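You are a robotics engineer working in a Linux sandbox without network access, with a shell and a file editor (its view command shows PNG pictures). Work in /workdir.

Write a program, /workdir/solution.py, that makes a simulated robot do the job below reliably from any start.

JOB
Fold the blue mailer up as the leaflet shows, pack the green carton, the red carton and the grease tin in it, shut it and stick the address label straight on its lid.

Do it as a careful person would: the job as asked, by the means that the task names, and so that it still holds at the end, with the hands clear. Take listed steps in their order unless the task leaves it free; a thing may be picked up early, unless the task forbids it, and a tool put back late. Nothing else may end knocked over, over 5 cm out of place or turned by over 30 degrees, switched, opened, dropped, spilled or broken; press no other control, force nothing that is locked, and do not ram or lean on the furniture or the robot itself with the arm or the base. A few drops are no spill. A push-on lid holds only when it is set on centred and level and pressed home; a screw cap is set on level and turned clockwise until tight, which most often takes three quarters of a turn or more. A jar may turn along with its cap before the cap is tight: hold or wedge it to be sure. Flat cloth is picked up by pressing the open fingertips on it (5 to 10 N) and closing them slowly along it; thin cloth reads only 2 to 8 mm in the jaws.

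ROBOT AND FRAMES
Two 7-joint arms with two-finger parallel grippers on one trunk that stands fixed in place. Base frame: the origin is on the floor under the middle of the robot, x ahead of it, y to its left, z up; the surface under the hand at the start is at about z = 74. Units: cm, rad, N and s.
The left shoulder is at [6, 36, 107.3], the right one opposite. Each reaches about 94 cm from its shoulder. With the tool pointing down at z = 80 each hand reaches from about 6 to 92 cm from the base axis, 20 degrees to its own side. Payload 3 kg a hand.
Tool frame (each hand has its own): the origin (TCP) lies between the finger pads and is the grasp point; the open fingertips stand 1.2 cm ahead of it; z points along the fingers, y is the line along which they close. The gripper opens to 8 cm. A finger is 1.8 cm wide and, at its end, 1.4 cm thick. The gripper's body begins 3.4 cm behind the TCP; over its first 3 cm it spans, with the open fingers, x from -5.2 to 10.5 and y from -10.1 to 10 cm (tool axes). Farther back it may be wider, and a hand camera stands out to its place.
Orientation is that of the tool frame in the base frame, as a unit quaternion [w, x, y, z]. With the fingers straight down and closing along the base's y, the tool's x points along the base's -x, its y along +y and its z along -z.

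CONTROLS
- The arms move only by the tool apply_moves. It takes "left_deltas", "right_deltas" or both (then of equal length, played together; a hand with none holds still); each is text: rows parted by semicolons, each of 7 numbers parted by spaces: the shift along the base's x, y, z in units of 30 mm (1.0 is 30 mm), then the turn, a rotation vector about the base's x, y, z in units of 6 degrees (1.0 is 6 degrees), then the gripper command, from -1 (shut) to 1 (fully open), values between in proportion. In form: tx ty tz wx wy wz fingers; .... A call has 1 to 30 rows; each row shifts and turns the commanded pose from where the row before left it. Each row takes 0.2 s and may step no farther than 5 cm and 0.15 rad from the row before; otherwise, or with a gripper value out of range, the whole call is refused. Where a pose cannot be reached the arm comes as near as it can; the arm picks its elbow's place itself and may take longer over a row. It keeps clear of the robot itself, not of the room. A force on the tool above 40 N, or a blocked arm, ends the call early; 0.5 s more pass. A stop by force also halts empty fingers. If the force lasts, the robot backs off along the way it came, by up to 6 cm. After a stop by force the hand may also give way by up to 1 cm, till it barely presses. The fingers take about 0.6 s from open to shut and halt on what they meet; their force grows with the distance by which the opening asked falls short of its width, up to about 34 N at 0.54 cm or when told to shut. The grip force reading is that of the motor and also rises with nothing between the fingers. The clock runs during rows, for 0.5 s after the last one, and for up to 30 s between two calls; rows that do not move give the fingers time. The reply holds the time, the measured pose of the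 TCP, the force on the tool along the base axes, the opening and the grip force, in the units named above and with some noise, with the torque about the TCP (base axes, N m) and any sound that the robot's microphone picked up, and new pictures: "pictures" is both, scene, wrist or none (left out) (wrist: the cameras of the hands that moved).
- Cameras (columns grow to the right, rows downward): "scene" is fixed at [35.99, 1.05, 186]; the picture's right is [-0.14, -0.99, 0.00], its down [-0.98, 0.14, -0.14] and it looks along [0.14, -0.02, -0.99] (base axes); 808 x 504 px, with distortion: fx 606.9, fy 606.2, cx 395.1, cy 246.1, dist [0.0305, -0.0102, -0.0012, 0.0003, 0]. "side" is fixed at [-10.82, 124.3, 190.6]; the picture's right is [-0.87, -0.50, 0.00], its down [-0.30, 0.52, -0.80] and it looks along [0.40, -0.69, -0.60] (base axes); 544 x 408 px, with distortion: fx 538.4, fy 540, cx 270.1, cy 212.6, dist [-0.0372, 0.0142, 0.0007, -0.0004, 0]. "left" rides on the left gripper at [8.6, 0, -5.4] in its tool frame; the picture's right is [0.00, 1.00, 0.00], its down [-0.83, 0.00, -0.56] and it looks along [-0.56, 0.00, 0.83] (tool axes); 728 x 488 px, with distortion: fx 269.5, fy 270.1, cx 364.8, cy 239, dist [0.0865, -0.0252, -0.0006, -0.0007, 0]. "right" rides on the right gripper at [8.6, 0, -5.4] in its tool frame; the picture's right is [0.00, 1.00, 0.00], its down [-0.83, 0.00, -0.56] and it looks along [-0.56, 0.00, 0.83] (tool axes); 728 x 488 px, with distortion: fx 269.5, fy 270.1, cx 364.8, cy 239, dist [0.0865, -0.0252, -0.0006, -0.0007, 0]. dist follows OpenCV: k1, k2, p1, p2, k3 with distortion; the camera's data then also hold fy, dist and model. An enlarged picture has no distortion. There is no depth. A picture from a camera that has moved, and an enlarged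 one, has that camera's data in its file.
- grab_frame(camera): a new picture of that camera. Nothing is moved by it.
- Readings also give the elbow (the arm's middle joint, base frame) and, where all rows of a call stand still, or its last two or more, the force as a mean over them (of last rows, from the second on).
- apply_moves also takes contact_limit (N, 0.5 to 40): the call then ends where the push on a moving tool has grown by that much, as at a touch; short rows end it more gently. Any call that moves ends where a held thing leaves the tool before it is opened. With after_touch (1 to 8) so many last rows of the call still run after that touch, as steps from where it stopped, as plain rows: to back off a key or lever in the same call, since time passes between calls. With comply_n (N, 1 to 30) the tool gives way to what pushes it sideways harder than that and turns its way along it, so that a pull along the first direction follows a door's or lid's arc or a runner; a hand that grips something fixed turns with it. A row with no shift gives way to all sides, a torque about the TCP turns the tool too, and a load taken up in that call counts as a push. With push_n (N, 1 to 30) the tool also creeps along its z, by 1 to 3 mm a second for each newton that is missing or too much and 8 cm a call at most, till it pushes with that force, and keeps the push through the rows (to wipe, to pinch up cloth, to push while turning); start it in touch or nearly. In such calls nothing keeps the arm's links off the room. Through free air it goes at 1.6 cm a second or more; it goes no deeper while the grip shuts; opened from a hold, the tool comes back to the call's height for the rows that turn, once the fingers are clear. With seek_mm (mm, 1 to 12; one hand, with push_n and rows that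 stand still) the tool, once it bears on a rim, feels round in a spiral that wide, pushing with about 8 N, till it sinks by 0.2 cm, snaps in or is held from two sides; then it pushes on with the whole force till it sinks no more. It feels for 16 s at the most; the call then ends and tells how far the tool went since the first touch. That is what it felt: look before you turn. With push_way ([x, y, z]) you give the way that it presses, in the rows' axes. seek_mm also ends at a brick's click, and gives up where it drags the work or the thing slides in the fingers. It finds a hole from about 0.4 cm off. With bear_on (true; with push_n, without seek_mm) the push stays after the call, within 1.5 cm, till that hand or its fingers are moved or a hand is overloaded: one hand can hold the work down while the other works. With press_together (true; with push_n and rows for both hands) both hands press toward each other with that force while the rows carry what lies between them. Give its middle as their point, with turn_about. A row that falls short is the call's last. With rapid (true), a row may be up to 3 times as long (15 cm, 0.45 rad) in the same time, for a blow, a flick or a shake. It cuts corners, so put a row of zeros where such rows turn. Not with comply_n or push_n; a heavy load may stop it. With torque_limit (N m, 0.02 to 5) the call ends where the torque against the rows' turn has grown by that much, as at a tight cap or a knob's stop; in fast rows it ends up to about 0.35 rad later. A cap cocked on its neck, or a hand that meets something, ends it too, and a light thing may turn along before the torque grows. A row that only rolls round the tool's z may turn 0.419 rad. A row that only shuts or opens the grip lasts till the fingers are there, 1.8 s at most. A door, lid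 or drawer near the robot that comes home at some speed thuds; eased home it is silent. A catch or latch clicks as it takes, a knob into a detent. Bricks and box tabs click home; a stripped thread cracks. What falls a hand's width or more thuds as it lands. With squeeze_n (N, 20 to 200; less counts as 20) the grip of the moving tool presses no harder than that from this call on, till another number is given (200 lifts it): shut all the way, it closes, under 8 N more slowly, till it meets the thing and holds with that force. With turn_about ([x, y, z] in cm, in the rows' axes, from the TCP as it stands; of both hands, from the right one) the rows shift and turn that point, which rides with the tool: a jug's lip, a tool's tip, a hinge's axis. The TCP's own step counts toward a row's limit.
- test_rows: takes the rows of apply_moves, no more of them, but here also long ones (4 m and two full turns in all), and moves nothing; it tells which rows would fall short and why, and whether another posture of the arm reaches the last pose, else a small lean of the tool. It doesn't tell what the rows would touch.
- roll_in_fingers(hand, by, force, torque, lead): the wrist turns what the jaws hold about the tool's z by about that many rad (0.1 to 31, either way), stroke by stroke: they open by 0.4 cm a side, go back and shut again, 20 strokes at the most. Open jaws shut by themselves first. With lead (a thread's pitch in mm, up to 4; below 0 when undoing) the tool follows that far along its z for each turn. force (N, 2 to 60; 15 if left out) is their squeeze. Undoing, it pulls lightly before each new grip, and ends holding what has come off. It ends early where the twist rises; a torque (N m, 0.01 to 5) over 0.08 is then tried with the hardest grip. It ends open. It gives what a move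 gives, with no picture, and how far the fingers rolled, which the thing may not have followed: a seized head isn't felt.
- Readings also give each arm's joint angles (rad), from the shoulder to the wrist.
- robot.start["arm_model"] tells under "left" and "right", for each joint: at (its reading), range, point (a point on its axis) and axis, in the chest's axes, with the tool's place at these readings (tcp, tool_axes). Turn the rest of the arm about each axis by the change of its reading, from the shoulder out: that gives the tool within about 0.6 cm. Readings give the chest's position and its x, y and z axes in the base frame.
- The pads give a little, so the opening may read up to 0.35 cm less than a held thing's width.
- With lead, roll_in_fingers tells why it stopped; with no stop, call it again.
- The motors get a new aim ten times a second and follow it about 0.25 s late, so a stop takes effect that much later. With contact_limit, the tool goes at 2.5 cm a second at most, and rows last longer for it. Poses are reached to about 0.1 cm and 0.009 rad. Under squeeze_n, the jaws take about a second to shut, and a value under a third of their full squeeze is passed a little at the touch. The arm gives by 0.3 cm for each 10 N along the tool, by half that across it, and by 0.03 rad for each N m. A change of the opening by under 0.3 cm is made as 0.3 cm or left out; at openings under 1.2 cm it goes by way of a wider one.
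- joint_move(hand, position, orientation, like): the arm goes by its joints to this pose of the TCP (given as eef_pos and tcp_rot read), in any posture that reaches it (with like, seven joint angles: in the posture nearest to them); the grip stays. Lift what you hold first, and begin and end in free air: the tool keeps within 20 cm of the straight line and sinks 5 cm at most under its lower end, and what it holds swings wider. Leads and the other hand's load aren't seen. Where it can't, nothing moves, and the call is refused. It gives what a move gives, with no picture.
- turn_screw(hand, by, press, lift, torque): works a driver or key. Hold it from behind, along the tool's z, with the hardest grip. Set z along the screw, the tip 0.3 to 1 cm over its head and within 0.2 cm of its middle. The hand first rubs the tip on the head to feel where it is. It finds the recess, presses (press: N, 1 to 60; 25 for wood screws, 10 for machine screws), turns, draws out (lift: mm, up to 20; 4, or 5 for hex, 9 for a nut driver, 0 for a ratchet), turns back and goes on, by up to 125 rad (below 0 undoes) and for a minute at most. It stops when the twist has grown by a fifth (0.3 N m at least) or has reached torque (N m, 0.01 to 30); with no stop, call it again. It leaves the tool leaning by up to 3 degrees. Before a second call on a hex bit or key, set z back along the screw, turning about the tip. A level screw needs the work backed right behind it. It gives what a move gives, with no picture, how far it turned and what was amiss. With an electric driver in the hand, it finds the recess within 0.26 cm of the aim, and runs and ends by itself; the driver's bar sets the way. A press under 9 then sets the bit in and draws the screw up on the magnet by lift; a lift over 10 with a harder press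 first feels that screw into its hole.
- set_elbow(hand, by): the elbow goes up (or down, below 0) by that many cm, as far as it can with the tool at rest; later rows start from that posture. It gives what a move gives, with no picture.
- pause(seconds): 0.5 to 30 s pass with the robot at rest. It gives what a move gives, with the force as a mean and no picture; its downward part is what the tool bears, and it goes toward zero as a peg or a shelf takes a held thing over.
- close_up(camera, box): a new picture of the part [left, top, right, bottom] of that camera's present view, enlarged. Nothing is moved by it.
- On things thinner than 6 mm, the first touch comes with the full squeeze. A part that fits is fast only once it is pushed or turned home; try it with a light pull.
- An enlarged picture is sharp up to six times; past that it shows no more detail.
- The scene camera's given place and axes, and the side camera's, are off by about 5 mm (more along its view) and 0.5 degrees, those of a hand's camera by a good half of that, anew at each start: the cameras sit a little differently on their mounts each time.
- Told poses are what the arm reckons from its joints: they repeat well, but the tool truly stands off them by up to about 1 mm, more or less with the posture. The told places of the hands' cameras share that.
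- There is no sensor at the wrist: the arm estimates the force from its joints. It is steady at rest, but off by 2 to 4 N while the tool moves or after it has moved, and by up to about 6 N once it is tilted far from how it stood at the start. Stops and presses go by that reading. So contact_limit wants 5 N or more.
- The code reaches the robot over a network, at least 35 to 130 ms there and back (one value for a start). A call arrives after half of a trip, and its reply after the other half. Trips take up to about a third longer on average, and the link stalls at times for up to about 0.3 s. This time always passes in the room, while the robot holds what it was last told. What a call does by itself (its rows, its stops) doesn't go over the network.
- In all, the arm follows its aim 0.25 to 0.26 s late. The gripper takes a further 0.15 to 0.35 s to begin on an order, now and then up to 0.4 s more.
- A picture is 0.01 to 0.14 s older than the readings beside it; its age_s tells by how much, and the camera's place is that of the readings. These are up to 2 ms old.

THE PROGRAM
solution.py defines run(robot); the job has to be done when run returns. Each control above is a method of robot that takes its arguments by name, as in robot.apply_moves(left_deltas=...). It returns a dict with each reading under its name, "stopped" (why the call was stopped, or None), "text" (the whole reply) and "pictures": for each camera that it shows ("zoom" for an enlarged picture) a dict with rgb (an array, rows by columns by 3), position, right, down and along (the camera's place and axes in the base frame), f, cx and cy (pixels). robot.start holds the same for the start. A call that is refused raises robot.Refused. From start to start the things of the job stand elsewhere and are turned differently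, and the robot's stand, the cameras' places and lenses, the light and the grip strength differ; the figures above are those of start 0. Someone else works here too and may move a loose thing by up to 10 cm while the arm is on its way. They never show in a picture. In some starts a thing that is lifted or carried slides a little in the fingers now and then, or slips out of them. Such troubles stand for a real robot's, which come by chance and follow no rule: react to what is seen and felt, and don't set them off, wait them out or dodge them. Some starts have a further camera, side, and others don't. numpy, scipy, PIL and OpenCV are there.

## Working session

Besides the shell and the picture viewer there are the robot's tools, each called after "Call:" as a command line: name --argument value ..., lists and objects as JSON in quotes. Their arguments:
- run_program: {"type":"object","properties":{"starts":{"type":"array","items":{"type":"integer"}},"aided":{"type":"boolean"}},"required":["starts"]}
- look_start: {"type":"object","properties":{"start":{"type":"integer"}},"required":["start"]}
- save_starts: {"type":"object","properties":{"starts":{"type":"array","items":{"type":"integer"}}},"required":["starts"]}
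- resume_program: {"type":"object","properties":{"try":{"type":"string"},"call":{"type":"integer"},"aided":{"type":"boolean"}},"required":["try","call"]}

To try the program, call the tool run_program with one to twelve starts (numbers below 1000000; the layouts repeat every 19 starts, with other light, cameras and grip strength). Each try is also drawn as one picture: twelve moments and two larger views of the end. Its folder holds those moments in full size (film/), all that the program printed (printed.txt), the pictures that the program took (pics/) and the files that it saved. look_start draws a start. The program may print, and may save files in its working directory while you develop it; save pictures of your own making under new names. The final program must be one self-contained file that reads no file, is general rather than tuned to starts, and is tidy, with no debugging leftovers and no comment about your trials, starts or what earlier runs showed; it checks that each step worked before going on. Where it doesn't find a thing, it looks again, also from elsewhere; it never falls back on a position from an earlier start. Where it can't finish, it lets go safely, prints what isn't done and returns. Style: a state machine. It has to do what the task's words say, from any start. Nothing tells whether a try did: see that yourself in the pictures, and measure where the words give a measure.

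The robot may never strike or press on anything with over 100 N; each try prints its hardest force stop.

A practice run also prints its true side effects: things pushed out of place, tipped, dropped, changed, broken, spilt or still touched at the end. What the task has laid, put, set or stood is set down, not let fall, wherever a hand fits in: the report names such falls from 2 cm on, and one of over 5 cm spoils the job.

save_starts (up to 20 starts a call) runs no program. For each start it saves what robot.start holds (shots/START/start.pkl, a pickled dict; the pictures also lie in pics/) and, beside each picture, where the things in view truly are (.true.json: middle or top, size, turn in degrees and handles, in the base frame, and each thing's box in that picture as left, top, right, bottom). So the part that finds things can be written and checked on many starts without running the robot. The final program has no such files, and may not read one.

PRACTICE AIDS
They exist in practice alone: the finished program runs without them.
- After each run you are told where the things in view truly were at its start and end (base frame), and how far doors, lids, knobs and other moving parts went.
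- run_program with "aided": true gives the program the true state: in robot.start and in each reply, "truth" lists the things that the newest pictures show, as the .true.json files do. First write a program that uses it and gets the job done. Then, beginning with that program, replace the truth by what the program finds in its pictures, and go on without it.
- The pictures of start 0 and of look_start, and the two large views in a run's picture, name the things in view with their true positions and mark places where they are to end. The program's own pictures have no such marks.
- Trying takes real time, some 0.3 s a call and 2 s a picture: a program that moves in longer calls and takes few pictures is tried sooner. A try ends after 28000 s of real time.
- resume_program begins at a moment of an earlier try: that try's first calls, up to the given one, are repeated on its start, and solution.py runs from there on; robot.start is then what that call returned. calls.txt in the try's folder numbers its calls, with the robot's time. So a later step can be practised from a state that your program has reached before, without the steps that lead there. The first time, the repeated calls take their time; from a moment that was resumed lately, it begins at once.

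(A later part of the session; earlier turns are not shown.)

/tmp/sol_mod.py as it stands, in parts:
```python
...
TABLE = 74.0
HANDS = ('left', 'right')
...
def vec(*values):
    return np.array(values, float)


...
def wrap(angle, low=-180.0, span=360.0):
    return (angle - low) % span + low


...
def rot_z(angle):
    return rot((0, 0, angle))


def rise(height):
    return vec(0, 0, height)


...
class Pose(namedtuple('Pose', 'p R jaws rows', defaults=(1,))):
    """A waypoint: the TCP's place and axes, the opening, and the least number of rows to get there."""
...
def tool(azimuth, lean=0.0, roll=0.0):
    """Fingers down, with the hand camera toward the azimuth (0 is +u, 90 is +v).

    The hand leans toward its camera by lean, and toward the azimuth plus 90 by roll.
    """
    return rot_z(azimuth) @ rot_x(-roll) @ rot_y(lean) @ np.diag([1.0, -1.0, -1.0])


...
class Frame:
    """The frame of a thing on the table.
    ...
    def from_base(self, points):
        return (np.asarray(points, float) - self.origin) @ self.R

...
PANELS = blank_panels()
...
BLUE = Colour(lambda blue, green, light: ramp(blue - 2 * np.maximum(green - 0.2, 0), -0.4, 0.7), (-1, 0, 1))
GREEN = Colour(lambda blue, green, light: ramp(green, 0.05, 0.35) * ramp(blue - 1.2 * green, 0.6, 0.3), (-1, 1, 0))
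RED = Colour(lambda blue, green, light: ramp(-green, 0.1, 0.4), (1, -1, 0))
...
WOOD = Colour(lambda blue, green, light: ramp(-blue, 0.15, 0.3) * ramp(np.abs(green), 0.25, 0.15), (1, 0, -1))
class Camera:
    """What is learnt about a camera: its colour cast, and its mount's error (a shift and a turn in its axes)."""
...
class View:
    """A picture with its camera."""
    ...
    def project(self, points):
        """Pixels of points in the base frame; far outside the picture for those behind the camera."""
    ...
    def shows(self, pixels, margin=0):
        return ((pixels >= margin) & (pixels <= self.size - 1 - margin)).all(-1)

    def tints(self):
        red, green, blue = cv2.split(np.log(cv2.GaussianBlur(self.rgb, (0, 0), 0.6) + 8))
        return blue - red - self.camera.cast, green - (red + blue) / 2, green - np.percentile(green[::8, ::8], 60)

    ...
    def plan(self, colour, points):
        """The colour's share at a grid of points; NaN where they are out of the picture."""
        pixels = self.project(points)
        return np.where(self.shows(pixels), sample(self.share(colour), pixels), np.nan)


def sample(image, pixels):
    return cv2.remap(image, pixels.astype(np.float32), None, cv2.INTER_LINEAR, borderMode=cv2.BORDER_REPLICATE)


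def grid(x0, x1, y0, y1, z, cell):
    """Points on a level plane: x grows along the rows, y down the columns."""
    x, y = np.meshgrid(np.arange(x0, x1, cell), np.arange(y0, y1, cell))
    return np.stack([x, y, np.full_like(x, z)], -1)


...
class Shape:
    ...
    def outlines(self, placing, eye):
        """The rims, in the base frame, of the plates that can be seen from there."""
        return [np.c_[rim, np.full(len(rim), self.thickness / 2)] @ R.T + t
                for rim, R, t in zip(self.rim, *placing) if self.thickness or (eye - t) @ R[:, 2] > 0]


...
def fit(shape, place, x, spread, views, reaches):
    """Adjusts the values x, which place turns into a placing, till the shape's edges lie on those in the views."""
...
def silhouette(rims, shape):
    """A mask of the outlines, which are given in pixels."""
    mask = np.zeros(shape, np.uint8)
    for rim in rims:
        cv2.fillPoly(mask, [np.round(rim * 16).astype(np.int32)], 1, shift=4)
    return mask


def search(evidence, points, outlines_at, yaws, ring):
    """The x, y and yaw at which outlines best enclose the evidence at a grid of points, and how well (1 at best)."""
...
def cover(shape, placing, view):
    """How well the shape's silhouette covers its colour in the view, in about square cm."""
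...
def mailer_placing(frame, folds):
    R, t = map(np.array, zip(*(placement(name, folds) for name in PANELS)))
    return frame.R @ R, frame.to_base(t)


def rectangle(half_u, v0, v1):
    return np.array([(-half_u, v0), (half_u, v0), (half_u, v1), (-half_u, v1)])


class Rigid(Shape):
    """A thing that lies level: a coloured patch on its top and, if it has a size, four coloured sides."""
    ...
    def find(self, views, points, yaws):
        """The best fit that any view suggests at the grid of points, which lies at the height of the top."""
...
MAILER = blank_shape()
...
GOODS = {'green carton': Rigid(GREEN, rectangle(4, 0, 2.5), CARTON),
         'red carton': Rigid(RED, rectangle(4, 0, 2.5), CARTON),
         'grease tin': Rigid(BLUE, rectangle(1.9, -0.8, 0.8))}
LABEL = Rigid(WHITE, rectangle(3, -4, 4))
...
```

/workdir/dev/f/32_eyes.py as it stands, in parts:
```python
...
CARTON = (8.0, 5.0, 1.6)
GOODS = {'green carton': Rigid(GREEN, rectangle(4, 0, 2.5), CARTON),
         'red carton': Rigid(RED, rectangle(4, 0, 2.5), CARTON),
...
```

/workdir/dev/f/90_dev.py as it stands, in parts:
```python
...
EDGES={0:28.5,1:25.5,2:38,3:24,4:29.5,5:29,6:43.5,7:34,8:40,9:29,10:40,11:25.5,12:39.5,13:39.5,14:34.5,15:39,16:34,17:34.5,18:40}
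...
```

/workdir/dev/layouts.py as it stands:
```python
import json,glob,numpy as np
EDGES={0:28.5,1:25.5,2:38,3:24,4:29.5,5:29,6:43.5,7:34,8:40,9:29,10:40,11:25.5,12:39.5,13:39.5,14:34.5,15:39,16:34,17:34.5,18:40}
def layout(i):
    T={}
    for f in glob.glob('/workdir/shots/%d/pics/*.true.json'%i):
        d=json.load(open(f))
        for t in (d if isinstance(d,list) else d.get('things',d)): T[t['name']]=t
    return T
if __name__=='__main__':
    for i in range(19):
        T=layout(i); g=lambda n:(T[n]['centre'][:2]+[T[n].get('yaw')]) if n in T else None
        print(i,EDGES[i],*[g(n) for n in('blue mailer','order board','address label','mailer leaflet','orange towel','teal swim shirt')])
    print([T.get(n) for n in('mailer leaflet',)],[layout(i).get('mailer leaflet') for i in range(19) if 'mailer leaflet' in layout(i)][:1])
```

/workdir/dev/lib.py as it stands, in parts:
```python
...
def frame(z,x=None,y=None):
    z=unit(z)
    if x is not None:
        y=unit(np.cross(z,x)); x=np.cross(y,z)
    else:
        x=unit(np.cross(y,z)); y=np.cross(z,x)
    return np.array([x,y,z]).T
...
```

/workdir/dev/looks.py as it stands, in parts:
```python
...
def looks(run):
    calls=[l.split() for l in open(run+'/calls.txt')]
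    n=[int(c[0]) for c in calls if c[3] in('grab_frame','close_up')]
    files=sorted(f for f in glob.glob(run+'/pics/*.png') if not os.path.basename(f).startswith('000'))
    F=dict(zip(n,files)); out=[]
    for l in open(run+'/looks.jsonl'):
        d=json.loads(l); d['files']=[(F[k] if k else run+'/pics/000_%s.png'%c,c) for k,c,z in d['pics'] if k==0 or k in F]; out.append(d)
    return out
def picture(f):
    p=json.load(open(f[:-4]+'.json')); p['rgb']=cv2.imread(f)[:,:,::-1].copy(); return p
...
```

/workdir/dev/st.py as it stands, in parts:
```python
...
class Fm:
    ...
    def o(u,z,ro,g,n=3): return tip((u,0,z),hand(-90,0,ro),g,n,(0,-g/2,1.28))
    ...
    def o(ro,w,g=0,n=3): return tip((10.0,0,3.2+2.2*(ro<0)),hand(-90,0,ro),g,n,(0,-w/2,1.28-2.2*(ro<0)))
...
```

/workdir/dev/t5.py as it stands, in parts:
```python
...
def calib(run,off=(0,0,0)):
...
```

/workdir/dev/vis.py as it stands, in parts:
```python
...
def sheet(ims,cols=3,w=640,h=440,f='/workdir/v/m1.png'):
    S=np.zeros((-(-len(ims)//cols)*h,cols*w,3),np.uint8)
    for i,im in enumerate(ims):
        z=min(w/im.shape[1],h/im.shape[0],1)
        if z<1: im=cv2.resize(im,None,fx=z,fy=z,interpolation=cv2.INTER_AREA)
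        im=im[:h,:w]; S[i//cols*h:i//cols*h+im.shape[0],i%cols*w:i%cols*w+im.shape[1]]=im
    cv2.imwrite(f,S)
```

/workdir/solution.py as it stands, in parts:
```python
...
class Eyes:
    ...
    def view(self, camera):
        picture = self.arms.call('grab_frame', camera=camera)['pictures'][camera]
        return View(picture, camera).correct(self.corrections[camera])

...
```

```bash
cd /workdir/dev/f; cat 90_dev.py 91_truth.py x1.py; cd ..; cat mk.sh lg.sh ed.py base.py vis.py t5.py t6.py t9.py
```

```text
# ================= dev only
import sys, json, time, traceback
np.set_printoptions(precision=2, suppress=True, linewidth=200)
LOG = open('log.txt', 'w')
REC = open('looks.jsonl', 'w')
def log(*a):
    print(*a, file=LOG); LOG.flush()
def where():
    f = sys._getframe(); n = []
    while f:
        if f.f_code.co_name in Job.__dict__ and f.f_code.co_name not in ('go',): n.append('%s:%d' % (f.f_code.co_name, f.f_lineno))
        f = f.f_back
    return '<'.join(n)
TR = {}; ALL = {}; NC = [0]; PICS = []
def absorb(r):
    for t in r.get('truth') or []: TR[t['name']] = t; ALL[t['name']] = t
_call = Arms.call
def call(self, control, **k):
    try: r = _call(self, control, **k)
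    except Trouble as e:
        log('REFUSED', e); NC[0] += 1; raise
    NC[0] += 1
    if control in ('grab_frame', 'close_up'):
        absorb(r); PICS.append((NC[0], k['camera'], control == 'close_up')); return r
    hs = [h for h in HANDS if h + '_deltas' in k or k.get('hand') == h]
    ex = [l for l in r['text'].split('\n') if not l.startswith(('left_', 'right_', 'chest', 'clock', 'stopped', 'stops so far')) and 'joints allow' not in l and l.strip()]
    log('#%d t=%.0f %s' % (NC[0], r['clock'], where().split('<')[0] if control == 'apply_moves' else control),
        *['| %s e%.2f F%d,%d,%d o%.2f el%d,%d' % (h[0], np.linalg.norm(vec(*r[h + '_eef_pos']) - self.aim[h].p), *np.round(r[h + '_force']), r[h + '_opening'], *r[h + '_elbow'][:2]) for h in hs],
        (r['stopped'] or '')[:95], *[e[-110:] for e in ex])
    return r
Arms.call = call
_str = Arms.straighten
def straighten(self, hand):
    j = vec(*self.now[hand + '_joint angles']); _str(self, hand); log('   straighten', hand, j, vec(*self.now[hand + '_joint angles']))
Arms.straighten = straighten
NAMES = {'front': 'front wall', 'back': 'back wall', 'lid': 'lid', 'tuck': 'tuck flap'}
for e in END.values():
    NAMES.update({e + ' outer': e + ' outer wall', e + ' top': e + ' wall top', e + ' inner': e + ' inner wall', e + ' front ear': e + ' front ear', e + ' back ear': e + ' back ear', e + ' wing': e + ' lid wing'})
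SHORT = {n: ''.join(w[0].upper() if w in ('left', 'right', 'front', 'back') else w[0] if w != 'ear' else '' for w in n.split()) if n not in ('lid', 'tuck') else n for n in NAMES}
PIV = {'front': (0, -5.66), 'back': (0, 5.66), 'lid': (0, 12.59), 'tuck': (0, 23.53)}
for sg, e in END.items():
    PIV.update({e + ' outer': (9.83 * sg, 0), e + ' top': (16.73 * sg, 0), e + ' inner': (17.41 * sg, 0), e + ' front ear': (9.48 * sg, -9.19), e + ' back ear': (9.48 * sg, 9.19), e + ' wing': (8.7 * sg, 17.9)})
def true_state(folds):
    got = {n: TR['blue mailer ' + m]['now'] for n, m in NAMES.items() if 'blue mailer ' + m in TR}
    full = dict(folds, **got); P = []; Q = []; W = []
    m = TR.get('blue mailer')
    if m: P.append((0, 0)); Q.append(m['centre'][:2]); W.append(1)
    for n in got:
        chain = []; p = PANELS[n].parent
        while p != 'floor': chain.append(p); p = PANELS[p].parent
        w = 1 if all(c in got for c in chain) else .15
        if n in ('tuck', 'left wing', 'right wing') and w < 1: continue
        P.append(on_panel(n, full, *PIV[n], .15)[:2]); Q.append(TR['blue mailer ' + NAMES[n]]['pivot'][:2]); W.append(w)
    if not P: return None, got
    P, Q, W = np.array(P, float), np.array(Q, float), np.array(W)[:, None]
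    pm, qm = (P * W).sum(0) / W.sum(), (Q * W).sum(0) / W.sum(); a, c = (P - pm) * W, Q - qm
    s_, c_ = (a[:, 0] * c[:, 1] - a[:, 1] * c[:, 0]).sum(), (a * c).sum()
    if m: s_ += 30 * sin(m['yaw']); c_ += 30 * cos(m['yaw'])
    if 'lid' in got: ax = TR['blue mailer lid']['axis']; s_ += 60 * ax[1]; c_ += 60 * ax[0]
    yaw = np.degrees(np.arctan2(s_, c_)); o = qm - rot_z(yaw)[:2, :2] @ pm
    return Frame(o[0], o[1], yaw), got
def fr(F): return F and [round(float(v), 2) for v in (F.x, F.y, F.yaw)]
def record(kind, **k):
    REC.write(json.dumps(dict(kind=kind, where=where(), pics=list(PICS), truth=TR, **k)) + '\n'); REC.flush()
def fresh(): TR.clear(); PICS.clear()
def show(got): return ' '.join('%s=%.0f' % (SHORT[n], v) for n, v in got.items() if abs(v) > .9)
EDGES={0:28.5,1:25.5,2:38,3:24,4:29.5,5:29,6:43.5,7:34,8:40,9:29,10:40,11:25.5,12:39.5,13:39.5,14:34.5,15:39,16:34,17:34.5,18:40}
CENTRES=[(46.0,2.7),(43.3,-1),(50.7,-6.4),(35.5,7.5),(41.6,-3.1),(46.9,9.5),(56.3,16.5),(51,11.7),(56.4,8.1),(46,3.1),(56.6,-2.1),(38,4.2),(55.1,-4.8),(52.3,-2),(51.8,-2.1),(58.1,-3),(47.3,5.5),(46.3,6.4),(51.8,-6.1)]
REAR=[50.5,51,54,55,51.5,49,53.5,50.5,52.5,50.5,50,50.5,53.5,54,53.5,50,55,55,53.5]
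def tframe(n): t = ALL[n]; return Frame(*t['centre'][:2], t['yaw'])
class TrueEyes(Eyes):
    def survey(self):
        absorb(self.arms.now); flat = dict.fromkeys(PANELS, 0.0); PICS.extend((0, c, False) for c in ('scene',) + HANDS)
        self.arms.park(); self.view('scene'); M, _ = true_state(flat); self.views_of(M, flat)
        self.arms.move({h: [Pose(vec(M.x + 14, M.y + 20 * s, 100), tool(0), None)] for h, s in zip(HANDS, (1, -1))}, **FAST)
        for h in HANDS: self.view(h)
        self.arms.park()
        lay = int(np.argmin([np.hypot(M.x - x, M.y - y) for x, y in CENTRES])); L = tframe('address label')
        record('survey', true=fr(M), layout=lay); log('layout', lay, fr(M))
        if 'order board' in ALL: B = tframe('order board')
        else: B = tframe('red carton')
        return M, Bench(EDGES[lay], EDGES[lay] + REAR[lay], Block(B, 6, 12.5), Block(Frame(*L.to_base((0, 4.3, 0))[:2], L.yaw), 6, 5.9))
    def find_mailer(self, frame, folds, free):
        fresh(); self.views_of(frame, folds); M, got = true_state(folds)
        record('mailer', prior=fr(frame), folds=folds, free=free, true=fr(M), got=got)
        log('      LOOK', where(), fr(M), 'd=%.2f' % (M.offset_from(frame) if M else -1), show(got))
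        return M or frame, dict(folds, **{n: got[n] for n in free if n in got})
    def find_good(self, name, frame, folds):
        fresh(); t = ALL[name]; self.close_view(vec(*t['centre']), 16); self.view('left'); t = ALL[name]
        record('good', name=name); log('      GOOD', name, t['centre'], t['yaw'], t['tilt'])
        return Thing(vec(*t['centre']) + rise(.8), -100 if name == 'grease tin' else t['yaw'])
    def find_label(self):
        fresh(); self.close_view(vec(*ALL['address label']['centre']), 10); self.view('right'); record('label')
        return tframe('address label')
    def find_held_label(self, frame):
        fresh(); self.close_view(frame.to_base((2, 2, 16)), 10); self.view('left'); self.view('right'); record('held')
        t = TR.get('address label'); log('      HELD', t and (frame.from_base(t['centre']), t['yaw'], t['tilt']))
def dev_run(robot, job, state):
    visits = Counter()
    try:
        while state != 'done' and state != STOP:
            visits[state] += 1; log('== %s' % state)
            if visits[state] > 4: raise Trouble('loop')
            state = getattr(job, state)()
        fresh(); job.eyes.views_of(job.mailer, job.folds); M, got = true_state(job.folds); t = TR.get('address label'); record('end')
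        log('END', fr(M), show(got), t and (M.from_base(t['centre']), wrap(t['yaw'] - M.yaw), t['tilt']))
    except Exception as e:
        log('FAILED', state, repr(e), traceback.format_exc()[-400:] if not isinstance(e, Trouble) else '')
        fresh(); job.eyes.views_of(job.mailer, job.folds); M, got = true_state(job.folds); log('      AT', fr(M), show(got))
        print('FAILED', state, str(e)[:80])
STOP = None
def run(robot):
    job = Job(robot); job.eyes = TrueEyes(job.arms); dev_run(robot, job, 'survey')
def resumed(robot, M, folds={}, edge=None, like=None):
    st = dict(robot.start); r = robot.grab_frame(camera='scene'); absorb(r); st['pictures'] = r['pictures']
    class R:
        start = st
        def __getattr__(s, k): return getattr(robot, k)
    job = Job(R()); job.eyes = TrueEyes(job.arms); job.mailer = Frame(*M); job.folds.update(folds)
    for h in HANDS:
        if st[h + '_grip_force'] > 12: job.arms.aim[h] = job.arms.aim[h]._replace(jaws=0)
    if edge:
        job.bench = Bench(edge, edge + 52, Block(tframe('order board'), 6, 12.5), Block(tframe('label feeder'), 6, 5.9))
    return job
def peek(job, cam, tag=''):
    fresh(); job.eyes.view(cam); M, got = true_state(job.folds); log('      >>', tag, fr(M), ' '.join('%s=%.1f' % (SHORT[n], v) for n, v in got.items() if abs(v) > .9))
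BOXED = {'front': 89.5, 'back': 89.5}
for e in END.values(): BOXED.update({e + ' outer': 89.6, e + ' top': 92.5, e + ' inner': 87.0, e + ' front ear': 89.5, e + ' back ear': 89.5})
def run(robot):
    A = Arms(robot); A.park()
    def test(poses):
        last = A.aim['left']; rows = []
        for p in poses:
            rows.append(' '.join('%.4f' % v for v in (*(p.p - last.p) / 3, *rotvec(p.R @ last.R.T) / 6, 0))); last = p
        return robot.test_rows(left_deltas=';'.join(rows))['text']
    print(test([Pose(vec(30, 36, 88), DOWN, 4)]))
    for yaw in (0, -90):
        for y in (29, 38):
            for z in (77, 83, 90):
                out = []
                for x in (36, 34, 32, 30, 28, 26):
                    R = rot_z(yaw) @ DOWN
                    t = test([Pose(vec(42, y, 90), R, 4), Pose(vec(x, y, max(z, 83)), R, 4), Pose(vec(x, y, z), R, 4)])
                    m = re.findall(r'short by ([\d.]+)', t); out.append(m[-1] if m else 'ok')
                print(yaw, y, z, out)
#!/bin/bash
cd /workdir/dev/f; cat [0-6]*.py "$@" > /workdir/solution.py; python3 -m py_compile /workdir/solution.py
#!/bin/bash
# condensed log: looks, states, unusual moves
grep -v '^#[0-9]* t=[0-9.]* [a-z_:0-9]* \(| [lr] e0\.[0-2][0-9] F-\?[0-5],-\?[0-5],-\?[0-5] o[0-9.]* el[-0-9,]* \)*$' ${1:-$(dev/last.sh)}/log.txt | cut -c1-${2:-190}
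def sub(f,a,b,n=1):
    if '/' not in f:
        import glob; f=glob.glob('/workdir/dev/f/'+f+'*')[0]
    s=open(f).read(); assert s.count(a)>=1,(f,a); assert n==0 or s.count(a)==1,('many',f,a); open(f,'w').write(s.replace(a,b))
import sys,json,glob,os,re,time,numpy as np,cv2
sys.path.insert(0,'/workdir/dev')
def load(*extra):
    src=''.join(open(f).read() for f in sorted(glob.glob('/workdir/dev/f/[0-6]*.py')))
    open('/tmp/sol_mod.py','w').write(src); g={'__name__':'sol'}; exec(compile(src,'/tmp/sol_mod.py','exec'),g); return g
from looks import looks,picture
from layouts import EDGES,layout
np.set_printoptions(precision=2,suppress=True,linewidth=200)
from base import *
globals().update(load())
FLAT=dict.fromkeys(PANELS,0.0)
def draw(view,shape,placing,reach=.25,crop=True,zoom=1):
    im=np.clip(view.rgb[:,:,::-1]*1.3,0,255).astype(np.uint8).copy(); pl,pt,px,n,cell=shape.edges(placing,view)
    if not len(px): return im
    g,c=find_edges(view,shape.colour,px,n,np.maximum(reach/cell,3))
    lo=np.maximum(px.min(0)-25,0).astype(int) if crop else np.zeros(2,int); hi=(px.max(0)+25).astype(int) if crop else view.size.astype(int)
    im=im[lo[1]:hi[1],lo[0]:hi[0]]; z=min(640/im.shape[1],440/im.shape[0])*zoom; im=cv2.resize(im,None,fx=z,fy=z,interpolation=cv2.INTER_CUBIC)
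    for p,nn,gg,cc,ce in zip(px,n,g,c,cell):
        P=lambda q:tuple(np.round(((q-lo+.5)*z-.5)*8).astype(int))
        ok=cc>.2 and abs(gg)<2*np.hypot(.5,.06/ce)
        cv2.circle(im,P(p),9,(0,255,0) if ok else (0,255,255) if cc>.2 else (0,0,255),-1,cv2.LINE_AA,3)
        if cc>.2 and not ok: cv2.line(im,P(p),P(p+nn*gg),(0,255,255),1,cv2.LINE_AA,3)
    return im
def sheet(ims,cols=3,w=640,h=440,f='/workdir/v/m1.png'):
    S=np.zeros((-(-len(ims)//cols)*h,cols*w,3),np.uint8)
    for i,im in enumerate(ims):
        z=min(w/im.shape[1],h/im.shape[0],1)
        if z<1: im=cv2.resize(im,None,fx=z,fy=z,interpolation=cv2.INTER_AREA)
        im=im[:h,:w]; S[i//cols*h:i//cols*h+im.shape[0],i%cols*w:i%cols*w+im.shape[1]]=im
    cv2.imwrite(f,S)
from vis import *
def calib(run,off=(0,0,0)):
    d=looks(run)[0]; cams={c:Camera() for c in('scene',)+HANDS}; views=[View(picture(f),cams[c]) for f,c in d['files']]
    for c in cams.values():
        b=np.concatenate([v.tints()[0][::4,::4].ravel() for v in views if v.camera is c]); c.cast=float(np.median(b[(b<-.2)&(b>-.9)]))+.45
    def place(x):
        for i,c in enumerate(cams.values()): c.mount=x[3+6*i:9+6*i]
        return mailer_placing(Frame(*x[:3]),FLAT)
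    sp=[5,5,10]+[.5,.5,.8,.5,.5,.5]+[.25,.25,.4,.3,.3,.3]*2
    r=fit(MAILER,place,list(vec(*d['true'])+off)+[0]*18,sp,views,(2.5,1.8,1,.5,.3,.2,.2))
    return d,cams,views,r,place
if __name__=='__main__':
  for run in sys.argv[1:]:
    t=time.time(); d,cams,views,r,place=calib(run,(.8,-.7,1.5))
    print(run[-11:],r.x[:3]-d['true'],r.x[3:],'%d/%d %.1fs'%(r.found,r.sought,time.time()-t))
  sheet([draw(v,MAILER,place(r.x)) for v in views])
from vis import *
from t5 import calib
def track(views,frame,folds,free,reaches=(1.2,.7,.4,.25,.2)):
    names=list(PANELS)[1:]
    def place(x): return mailer_placing(Frame(*x[:3]),dict(folds,**dict(zip(names,x[3:]))))
    sp=[1,1,3]+[12 if n in free else 2 for n in names]
    r=fit(MAILER,place,[frame.x,frame.y,frame.yaw]+[folds[n] for n in names],sp,views,reaches)
    return r,dict(zip(names,r.x[3:])),place
if __name__=='__main__':
  run=sys.argv[1]; _,cams,_,_,_=calib(run); D=looks(run); sel=list(map(int,sys.argv[2:])); ims=[]
  for i,d in enumerate(D):
    if d['kind']!='mailer' or (sel and i not in sel): continue
    views=[View(picture(f),cams[c]) for f,c in d['files']]; folds=d['folds']
    for e in END.values():
        if folds['front']>50 and folds[e+' front ear']==0: folds[e+' front ear']=-12.
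    t=time.time(); r,A,place=track(views,Frame(*d['prior']),folds,d['free'])
    T=Frame(*d['true']) if d['true'] else None
    print(i,re.sub(r':\d+','',d['where'])[5:32].ljust(27),T and T.from_base(vec(*r.x[:2],74))[:2],T and '%.1f'%(r.x[2]-T.yaw),'%d/%d %.1fs'%(r.found,r.sought,time.time()-t),
      *['%s%s %.0f>%.0f(%.0f)'%('*'*(n in d['free']),n,folds[n],A[n],v) for n,v in d['got'].items() if abs(A[n]-v)>2.5 and (n in d['free'] or n in('lid','tuck','back','front'))])
    if sel: ims+=[draw(v,MAILER,place(r.x)) for v in views]
  if sel: sheet(ims)
from vis import *
from t5 import calib
ims=[]
for run in sys.argv[2:]:
  run='/workdir/runs/'+run; d0,cams,_,_,_=calib(run); D=looks(run); e=EDGES[d0['layout']]
  for i,d in enumerate(D):
    if d['kind']!='good': continue
    views=[View(picture(f),cams[c]) for f,c in d['files']]; t=time.time(); S=GOODS[d['name']]
    r=S.find(views,grid(e,e+50,-25,62,76.4,.25),range(0,180,10)); T=d['truth'].get(d['name'])
    if r.x is None: print(i,d['name'],'none'); continue
    print(run[-2:],i,d['name'][:5],T and Frame(*T['centre'][:2],T['yaw']).from_base(r.x[:3])-(0,0,2.4),T and '%.1f'%wrap(r.x[3]-T['yaw']),'%d/%d %.1fs'%(r.found,r.sought,time.time()-t))
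    if str(i) in sys.argv[1].split(','): ims+=[draw(v,S,S.placing(r.x),.15) for v in views]
if ims: sheet(ims,4,480,330)
```

```bash
cd /workdir/dev; cat looks.py t1.py; ls /workdir/shots | tr '\n' ' '; ls /workdir/runs | tail -30 | tr '\n' ' '; python3 - <<'E'
from base import *
D=looks('/workdir/runs/092_start21')
print(D[0]['files']); print([ (i,d['kind']) for i,d in enumerate(D)])
E
```

```text
import json,glob,os,re,cv2,numpy as np
def looks(run):
    calls=[l.split() for l in open(run+'/calls.txt')]
    n=[int(c[0]) for c in calls if c[3] in('grab_frame','close_up')]
    files=sorted(f for f in glob.glob(run+'/pics/*.png') if not os.path.basename(f).startswith('000'))
    F=dict(zip(n,files)); out=[]
    for l in open(run+'/looks.jsonl'):
        d=json.loads(l); d['files']=[(F[k] if k else run+'/pics/000_%s.png'%c,c) for k,c,z in d['pics'] if k==0 or k in F]; out.append(d)
    return out
def picture(f):
    p=json.load(open(f[:-4]+'.json')); p['rgb']=cv2.imread(f)[:,:,::-1].copy(); return p
if __name__=='__main__':
    import sys
    for i,d in enumerate(looks(sys.argv[1])):
        if len(sys.argv)<3 or re.search(sys.argv[2],d['where']): print(i,d['kind'],re.sub(r'look:\d+<','',d['where']),*[os.path.basename(f) for f,c in d['files']])
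from base import *
globals().update(load())
ims=[]
for s in range(19):
    V=View(picture(glob.glob(f'/workdir/shots/{s}/pics/*scene.png')[0]),'scene')
    e=EDGES[s]; x=np.arange(e+65,e-5,-0.25); y=np.arange(55,-55,-0.25); Y,X=np.meshgrid(y,x)
    uv=V.project(np.stack([X,Y,0*X+74],-1)).astype(np.float32)
    im=cv2.remap(V.rgb,uv[...,0],uv[...,1],cv2.INTER_LINEAR)[:,:,::-1].copy()
    for d in (0,40,50): r=int((65-d)*4); im[r,::4]=(0,255,255)
    for yy in(-20,0,20): im[::6,int((55-yy)*4)]=(0,255,255)
    cv2.putText(im,str(s),(5,25),0,.9,(0,0,255),2); ims.append(im)
ims.append(ims[0]*0)
cv2.imwrite('/workdir/v/m1.png',np.vstack([np.hstack(ims[i:i+4]) for i in range(0,20,4)]))
0 1 10 11 12 13 14 15 16 17 18 2 3 4 5 6 7 8 9 083_start28 084_start0 085_start19 085_start22 085_start25 085_start32 086_start19 087_start19 088_start19 089_start19 090_start19 091_start19 092_start20 092_start21 092_start22 092_start23 092_start24 092_start25 092_start26 092_start27 093_start23 094_start20 095_start20 095_start22 095_start23 095_start26 095_start27 095_start30 095_start31 095_start34 [('/workdir/runs/092_start21/pics/000_scene.png', 'scene'), ('/workdir/runs/092_start21/pics/000_left.png', 'left'), ('/workdir/runs/092_start21/pics/000_right.png', 'right'), ('/workdir/runs/092_start21/pics/002_scene.png', 'scene'), ('/workdir/runs/092_start21/pics/003_zoom.png', 'scene'), ('/workdir/runs/092_start21/pics/004_left.png', 'left'), ('/workdir/runs/092_start21/pics/005_right.png', 'right'), ('/workdir/runs/092_start21/pics/007_left.png', 'left'), ('/workdir/runs/092_start21/pics/008_right.png', 'right')]
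[(0, 'survey'), (1, 'mailer'), (2, 'mailer'), (3, 'mailer'), (4, 'mailer'), (5, 'mailer'), (6, 'mailer'), (7, 'mailer'), (8, 'mailer'), (9, 'mailer'), (10, 'mailer'), (11, 'mailer'), (12, 'mailer'), (13, 'mailer'), (14, 'mailer'), (15, 'mailer'), (16, 'mailer'), (17, 'mailer'), (18, 'mailer'), (19, 'good'), (20, 'good'), (21, 'good'), (22, 'mailer'), (23, 'mailer'), (24, 'good'), (25, 'good'), (26, 'good'), (27, 'mailer'), (28, 'mailer'), (29, 'good'), (30, 'good'), (31, 'good'), (32, 'mailer'), (33, 'mailer'), (34, 'mailer'), (35, 'mailer'), (36, 'mailer'), (37, 'mailer'), (38, 'mailer'), (39, 'mailer'), (40, 'mailer'), (41, 'mailer'), (42, 'mailer'), (43, 'mailer'), (44, 'mailer'), (45, 'mailer'), (46, 'mailer'), (47, 'label'), (48, 'label'), (49, 'mailer'), (50, 'held'), (51, 'mailer'), (52, 'mailer'), (53, 'mailer'), (54, 'mailer'), (55, 'end')]
```

View /workdir/start0/pics/000_scene.png

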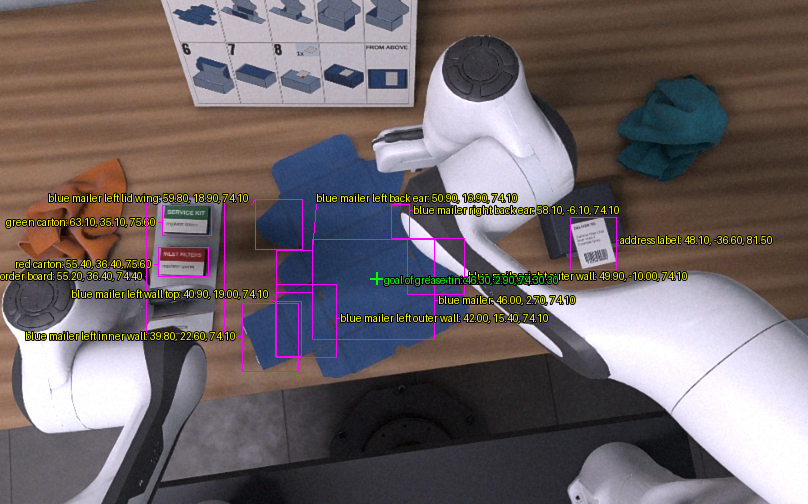

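```bash
cd /workdir/dev; cat > t10.py <<'E'
from vis import *
from t5 import calib
ims=[]
for run in sys.argv[1:]:
    d,cams,views,r,place=calib('/workdir/runs/'+run); e=EDGES[d['layout']]
    P=grid(10,105,-62,66,74,.4).transpose(1,0,2)[::-1,::-1].copy()
    for k in (3,5,6,7,8):
        v=views[k]; px=v.project(P); im=sample(v.rgb,px)[:,:,::-1]*v.shows(px)[...,None]
        im=np.clip(im*1.2,0,255).astype(np.uint8).copy(); im[int((105-e)/.4),::4]=(0,255,255); ims.append(im)
sheet(ims,5,322,240)
E
python3 t10.py 092_start20 092_start22 092_start25 095_start30
```

```text
(no output)
```

View /workdir/v/m1.png

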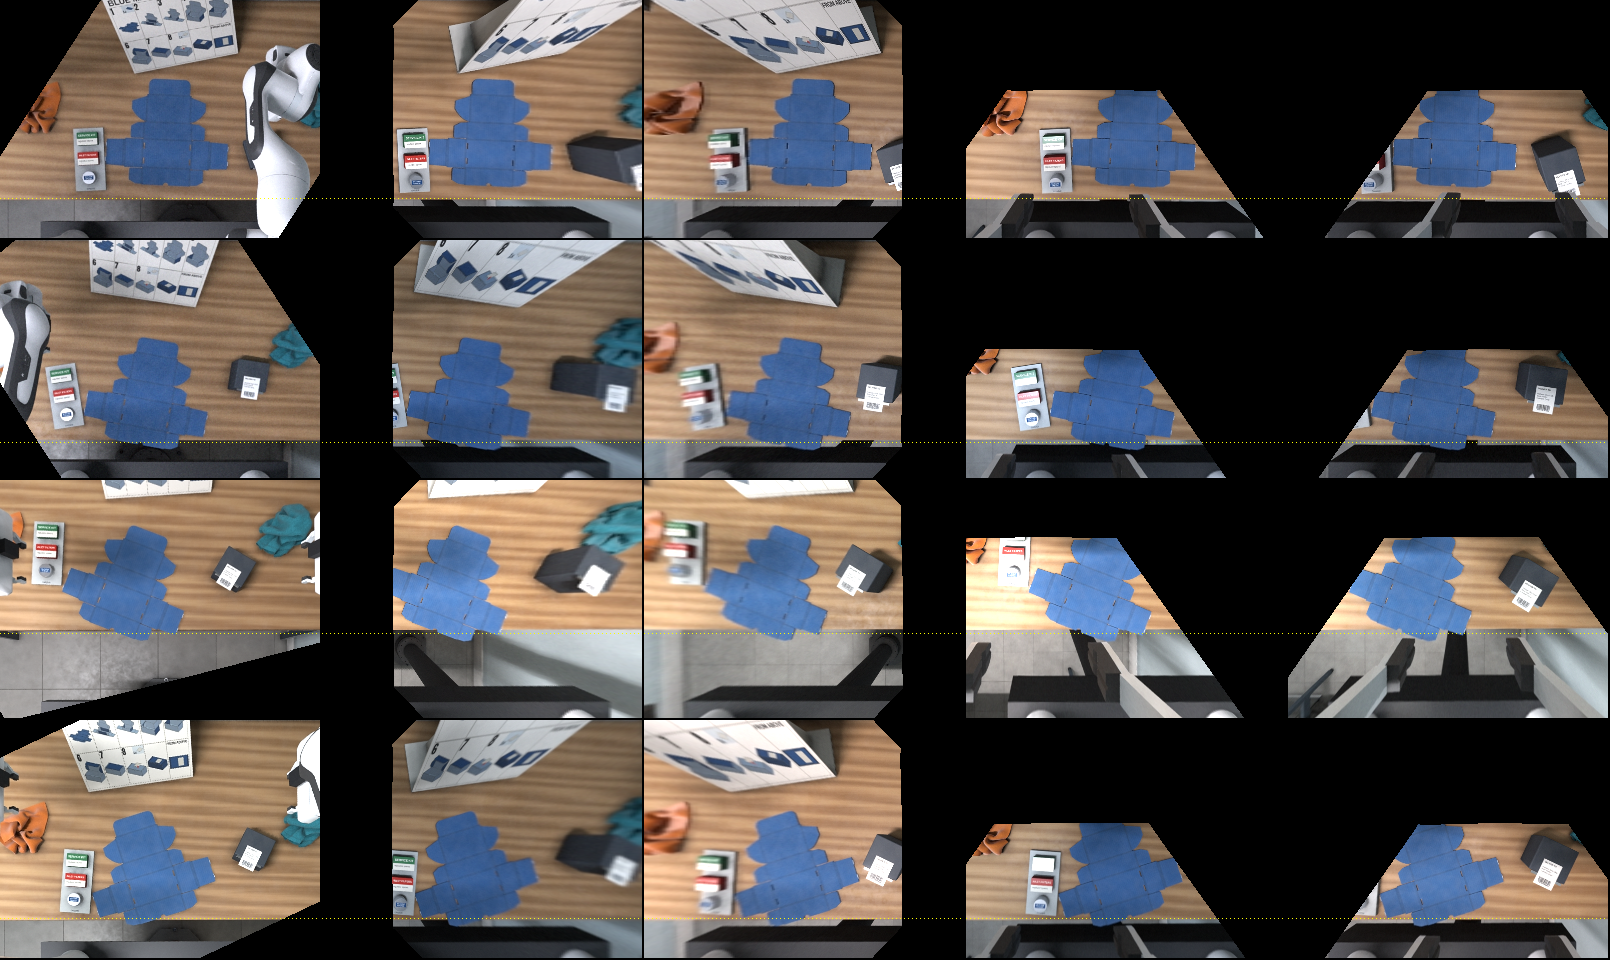

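```bash
cd /workdir/dev; cat > f/34_eyes.py <<'E'
# ---------------------------------------------------------------- finding the things

Thing = namedtuple('Thing', 'top yaw')                      # the middle of its top, and how it is turned
Block = namedtuple('Block', 'frame half_u half_v')          # something that stands on the table
FLAT = dict.fromkeys(PANELS, 0.0)
MOUNT_SPREAD = (0.5, 0.5, 0.8, 0.5, 0.5, 0.5) + (0.25, 0.25, 0.4, 0.3, 0.3, 0.3) * 2
LOOKOUT = {'left': [Pose(vec(66, 20, 102), tool(0), None)], 'right': [Pose(vec(66, -20, 102), tool(0), None)]}
TABLE_GRID = grid(10, 106, -62, 66, TABLE, 0.5)


def merged(views, colour, points):
    """The most of the colour that any of the views has at each point."""
    return np.nan_to_num(np.fmax.reduce([view.plan(colour, points) for view in views]))


def shadow(frame, folds, eye):
    """The mailer's outlines as they fall on the table when seen from the eye."""
    return [eye[:2] + (rim - eye)[:, :2] * (TABLE - eye[2]) / (rim - eye)[:, 2:]
            for rim in MAILER.outlines(mailer_placing(frame, folds), eye)]


def search_mailer(evidence, points, near, folds, eye, turns):
    def outlines_at(yaw):
        return [rim - (near.x, near.y) for rim in shadow(Frame(near.x, near.y, yaw), folds, eye)]

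    return Frame(*search(evidence, points, outlines_at, near.yaw + turns, 1.5)[0])


def fit_mailer(views, frame, folds, free):
    """The fit of the mailer's place and folds, with what it gives for them."""
    def read(x):
        return Frame(*x[:3]), dict(zip(PANELS, x[3:]))

    spread = [1, 1, 3] + [12 if name in free else 0.01 if name == 'floor' else 2 for name in PANELS]
    result = fit(MAILER, lambda x: mailer_placing(*read(x)), [frame.x, frame.y, frame.yaw, *map(folds.get, PANELS)],
                 spread, views, (1.2, 0.7, 0.4, 0.25, 0.2))
    return result, *read(result.x)


def scan_folds(views, frame, folds, free):
    """Tries each free fold through its range, for the angles at which the mailer best covers the blue."""
    def covered(trial):
        placing = mailer_placing(frame, trial)
        return sum(cover(MAILER, placing, view) for view in views)

    for name in free:
        coupled = (name, 'back') if name == 'floor' else (name,)
        trials = [dict(folds, **dict.fromkeys(coupled, angle)) for angle in np.arange(0.0, 101, 10)]
        folds = max([folds] + trials, key=covered)
    return folds


def table_edge(views):
    """The x at which the wood begins."""
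    points = grid(12, 56, -36, 36, TABLE, 0.2)
    wood = np.array([view.plan(WOOD, points) for view in views])
    steps = np.nansum(wood[..., 4:] - wood[..., :-4], axis=(0, 1))
    return points[0, 2 + steps.argmax(), 0]


def read_bench(views, hand_views, mailer):
    """The table's edge, the leaflet's foot and the order board, from where no view has bare wood."""
    edge, (x, y) = table_edge(hand_views), TABLE_GRID[..., :2].transpose(2, 0, 1)
    blank = silhouette([(rim - TABLE_GRID[0, 0, :2]) / 0.5 for rim in shadow(mailer, FLAT, rise(1e4))], x.shape)
    taken = np.uint8((merged(views, WOOD, TABLE_GRID) < 0.5) & (blank == 0) & (x > edge))
    taken = cv2.morphologyEx(taken, cv2.MORPH_OPEN, np.ones((5, 5), np.uint8))
    rear = x[(taken > 0) & (x > edge + 35) & (y > -15) & (y < 18)].min(initial=x.max())
    board, score = search(taken * (x < rear), TABLE_GRID, lambda yaw: [rectangle(6, -12.5, 12.5) @ rot_z(yaw)[:2, :2].T],
                          range(0, 180, 4), 1.5)
    return edge, rear, Block(Frame(*board), 6, 12.5), score
E
cat > t11.py <<'E'
from vis import *
REAR=[50.5,51,54,55,51.5,49,53.5,50.5,52.5,50.5,50,50.5,53.5,54,53.5,50,55,55,53.5]
ims=[]
for run in sorted(glob.glob('/workdir/runs/092_*')+glob.glob('/workdir/runs/095_*3?')):
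    t=time.time(); d=looks(run)[0]; cams={c:Camera() for c in('scene',)+HANDS}; views=[View(picture(f),cams[c]) for f,c in d['files'][3:]]
    for c in cams.values():
        b=np.concatenate([v.tints()[0][::4,::4].ravel() for v in views if v.camera is c]); c.cast=float(np.median(b[(b<-.2)&(b>-.9)]))+.45
    M=search_mailer(merged(views,BLUE,TABLE_GRID),TABLE_GRID,Frame(50,0,-90),FLAT,rise(1e4),np.arange(-48,49,4))
    def place(x):
        for i,c in enumerate(cams.values()): c.mount=x[3+6*i:9+6*i]
        return mailer_placing(Frame(*x[:3]),FLAT)
    r=fit(MAILER,place,[M.x,M.y,M.yaw]+[0]*18,(5,5,10)+MOUNT_SPREAD,views,(2.5,1.8,1,.5,.3,.2,.2))
    M2=Frame(*r.x[:3]); edge,rear,B,sc=read_bench(views,views[2:],M2); T=d['truth']; tb=T.get('order board'); tl=T.get('address label')
    L=LABEL.find(views,grid(edge,edge+45,-60,0,81.5,.25),range(-140,-39,8))
    print(run[-2:],d['layout'],vec(M.x,M.y,M.yaw)-d['true'],r.x[:3]-d['true'],'%.2f'%(r.found/r.sought),'edge %.1f rear %.1f'%(edge-EDGES[d['layout']],rear-edge-REAR[d['layout']]),
      tb and vec(B.frame.x-tb['centre'][0],B.frame.y-tb['centre'][1],wrap(B.frame.yaw-tb['yaw'],-90,180)),'%.2f'%sc,tl and L.x is not None and L.x-(*tl['centre'],tl['yaw']),L[1:],'%.1fs'%(time.time()-t))
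E
sed -i '/^Thing = namedtuple/d;/^Block = namedtuple/d' f/40_bench.py; python3 t11.py
```

```text
20 1 [-0.31  0.01 -1.58] [-0.   -0.07 -0.12] 0.94 edge -0.5 rear 0.0 [-0.1 -0.1 -1. ] 0.78 [-0.06 -0.11  0.09 -0.62] (np.int64(217), 365) 1.2s
21 2 [ 0.29  0.42 -1.38] [-0.03 -0.08  0.24] 0.94 edge 2.0 rear -2.0 [0.1 0.1 2. ] 0.73 [ 0.14 -0.07  0.11  0.39] (np.int64(435), 440) 1.1s
22 3 [ 0.47  0.46 -1.85] [-0.08 -0.08 -0.03] 0.94 edge 1.0 rear -1.5 [0.  0.2 1. ] 0.80 [-0.08  0.    0.08 -0.12] (np.int64(427), 446) 1.1s
23 4 [ 0.36  0.59 -0.44] [-0.02  0.01 -0.  ] 0.93 edge 0.5 rear 2.5 [0.1 0.2 0. ] 0.82 [ 0.02  0.03  0.09 -0.17] (np.int64(369), 381) 1.1s
24 5 [0.1  0.54 0.86] [-0.06 -0.07 -0.02] 0.94 edge 1.0 rear 2.0 [-0.2  0.3 -2. ] 0.85 [-0.03 -0.13  0.14  0.15] (np.int64(512), 548) 1.2s
25 6 [-0.34 -0.51  1.03] [ 0.03 -0.03  0.01] 0.94 edge 1.5 rear -0.5 [0.1 0.3 1. ] 0.72 [ 0.05  0.01  0.17 -0.06] (np.int64(509), 523) 1.1s
26 7 [0.52 0.31 1.46] [-0.1  -0.06  0.1 ] 0.94 edge 0.8 rear 1.2 [0.  0.5 1. ] 0.74 [-0.02 -0.08  0.16 -0.25] (np.int64(427), 468) 1.1s
27 8 [ 0.05 -0.08  0.22] [-0.08 -0.06 -0.23] 0.92 edge -0.2 rear 0.2 [-0.3  0.6  1. ] 0.78 [-0.19 -0.08  0.17  0.05] (np.int64(485), 500) 1.2s
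30 11 [-0.02  0.84 -1.29] [0.01 0.01 0.08] 0.94 edge -0.3 rear 2.3 [0.2 0.4 2. ] 0.78 [ 0.09 -0.02  0.18  0.45] (np.int64(491), 533) 1.1s
31 12 [-0.07 -0.22  0.97] [ 0.01  0.   -0.25] 0.93 edge 0.5 rear -0.5 [0.3 0.  0. ] 0.72 [-0.24 -0.1  -0.01  0.01] (np.int64(210), 318) 1.0s
34 15 [-0.6   0.47 -1.96] [-0.04 -0.09 -0.08] 0.94 edge 1.0 rear -0.5 [ 0.   0.3 -1. ] 0.75 [-0.15 -0.05  0.11  0.08] (np.int64(545), 557) 1.1s
```

```bash
cd /workdir/dev; cat > t10.py <<'E'
from vis import *
from t5 import calib
ims=[]
for run in sys.argv[1:]:
    d,cams,views,r,place=calib('/workdir/runs/'+run); e=EDGES[d['layout']]; e2=table_edge(views[5:]); print(run,e,e2,[round(table_edge([v]),1) for v in views[3:]],views[3].position)
    P=grid(e-6,e+8,-30,30,74,.15).transpose(1,0,2)[::-1,::-1].copy()
    for k in (3,5,7,8):
        v=views[k]; px=v.project(P); im=sample(v.rgb,px)[:,:,::-1]*v.shows(px)[...,None]
        im=np.clip(im*1.2,0,255).astype(np.uint8).copy(); im[int(8/.15),::4]=(0,255,255); im[int((e+8-e2)/.15),::8]=(0,0,255); ims.append(im)
sheet(ims,4,402,100)
E
python3 t10.py 092_start20 092_start21 092_start25 092_start22 095_start30
```

```text
092_start20 25.5 24.999999999999954 [np.float64(24.8), np.float64(25.0), np.float64(25.0), np.float64(25.0), np.float64(25.2), np.float64(25.0)] [ 23.99 -30.51 218.21]
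092_start21 38 39.9999999999999 [np.float64(39.6), np.float64(39.4), np.float64(39.8), np.float64(40.0), np.float64(40.0), np.float64(40.2)] [ 24.18  -4.88 178.32]
092_start25 43.5 45.19999999999988 [np.float64(44.6), np.float64(44.6), np.float64(45.2), np.float64(45.4), np.float64(45.2), np.float64(45.4)] [ 30.09  -0.49 175.73]
092_start22 24 24.999999999999954 [np.float64(24.8), np.float64(24.6), np.float64(25.0), np.float64(24.8), np.float64(25.0), np.float64(25.0)] [ 34.95  15.67 186.82]
095_start30 25.5 25.199999999999953 [np.float64(24.8), np.float64(24.6), np.float64(25.2), np.float64(25.2), np.float64(25.2), np.float64(25.2)] [ 20.12 -10.05 180.85]
```

View /workdir/v/m1.png

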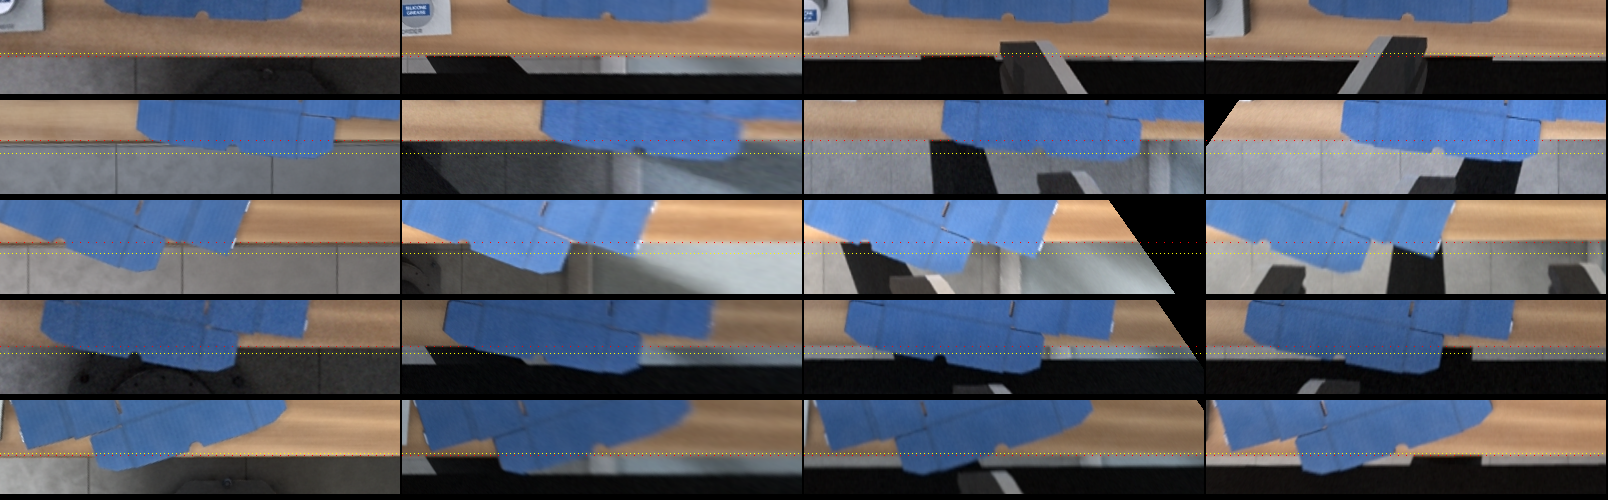

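```bash
cd /workdir/dev; cat > t9.py <<'E'
from vis import *
from t5 import calib
ims=[]; E={0:[],1:[],2:[]}
def variant(k):
    out={}
    for n,c in (('green carton',GREEN),('red carton',RED)):
        S=Rigid(c,rectangle(4,0,2.5),(8,5,1.6 if k!=2 else 1.45))
        if k==1:
            keep=~((S.plate>0)&(S.points[:,1]<-1.59))
            for a in('points','ways','plate','parent','side'): setattr(S,a,getattr(S,a)[keep])
        out[n]=S
    return dict(GOODS,**out)
V=[variant(k) for k in range(3)]
for run in sys.argv[2:]:
  run='/workdir/runs/'+run; d0,cams,_,_,_=calib(run); D=looks(run); e=EDGES[d0['layout']]
  for i,d in enumerate(D):
    if d['kind']!='good' or 'tin' in d['name']: continue
    views=[View(picture(f),cams[c]) for f,c in d['files']]; T=d['truth'].get(d['name']); o=[]
    if not T: continue
    for k in range(3):
        S=V[k][d['name']]; x,y=T['centre'][:2]
        r=S.find(views,grid(x-14,x+14,y-14,y+14,76.4,.25),range(0,180,10))
        if r.x is None: o.append('none'); continue
        er=np.r_[Frame(*T['centre'][:2],T['yaw']).from_base(r.x[:3])-(0,0,2.4),wrap(r.x[3]-T['yaw'])]; E[k].append(er); o+=[er,'%d/%d'%r[1:]]
    if np.abs(er[:3]).max()>.2 or np.abs(E[0][-1][:3]).max()>.25: print(run[-2:],i,d['name'][:5],*o)
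for k in E: a=np.array(E[k]); print(k,len(a),np.median(a,0),np.percentile(np.abs(a),90,0),np.abs(a).max(0))
E
python3 t9.py x 092_start21 092_start25 095_start22 095_start27 095_start20 095_start23 095_start34 095_start26
```

```text
25 19 green [-0.16  0.07 -0.26  0.35] 163/179 [ 0.04 -0.15  0.07  0.56] 120/127 [-0.08  0.01 -0.17  0.52] 171/177
25 24 red c [-0.15  0.09 -0.29  0.28] 171/176 [-0.04 -0.02 -0.1   0.39] 120/125 [-0.01 -0.02 -0.08  0.42] 170/174
22 20 green [  0.32   2.46  -0.14 179.48] 84/225 [ -0.01   2.44   0.19 179.42] 72/154 [  0.29   2.47  -0.15 179.56] 84/221
22 21 green [ 0.32 -0.02 -0.17 -0.28] 113/290 [ -0.06   2.44   0.12 179.56] 77/155 [ 0.22 -0.03 -0.1  -0.3 ] 115/287
34 20 green [-0.15 -0.02 -0.16 -0.09] 136/226 [  -0.74    2.63   -1.15 -179.47] 102/220 [-0.17 -0.01 -0.22 -0.04] 138/222
34 25 red c [-0.08 -0.02 -0.17 -0.13] 188/226 [-0.08 -0.02 -0.16 -0.03] 120/155 [-0.07 -0.01 -0.2  -0.17] 187/222
0 47 [-0.01  0.    0.02 -0.14] [0.15 0.12 0.18 0.63] [  0.32   2.46   0.29 179.48]
1 47 [ 0.02  0.01 -0.02 -0.21] [  0.13   2.44   0.17 179.44] [  0.74   2.7    1.15 179.68]
2 47 [-0.01  0.01 -0.03 -0.1 ] [0.1  0.13 0.14 0.59] [  0.29   2.47   0.22 179.56]
```

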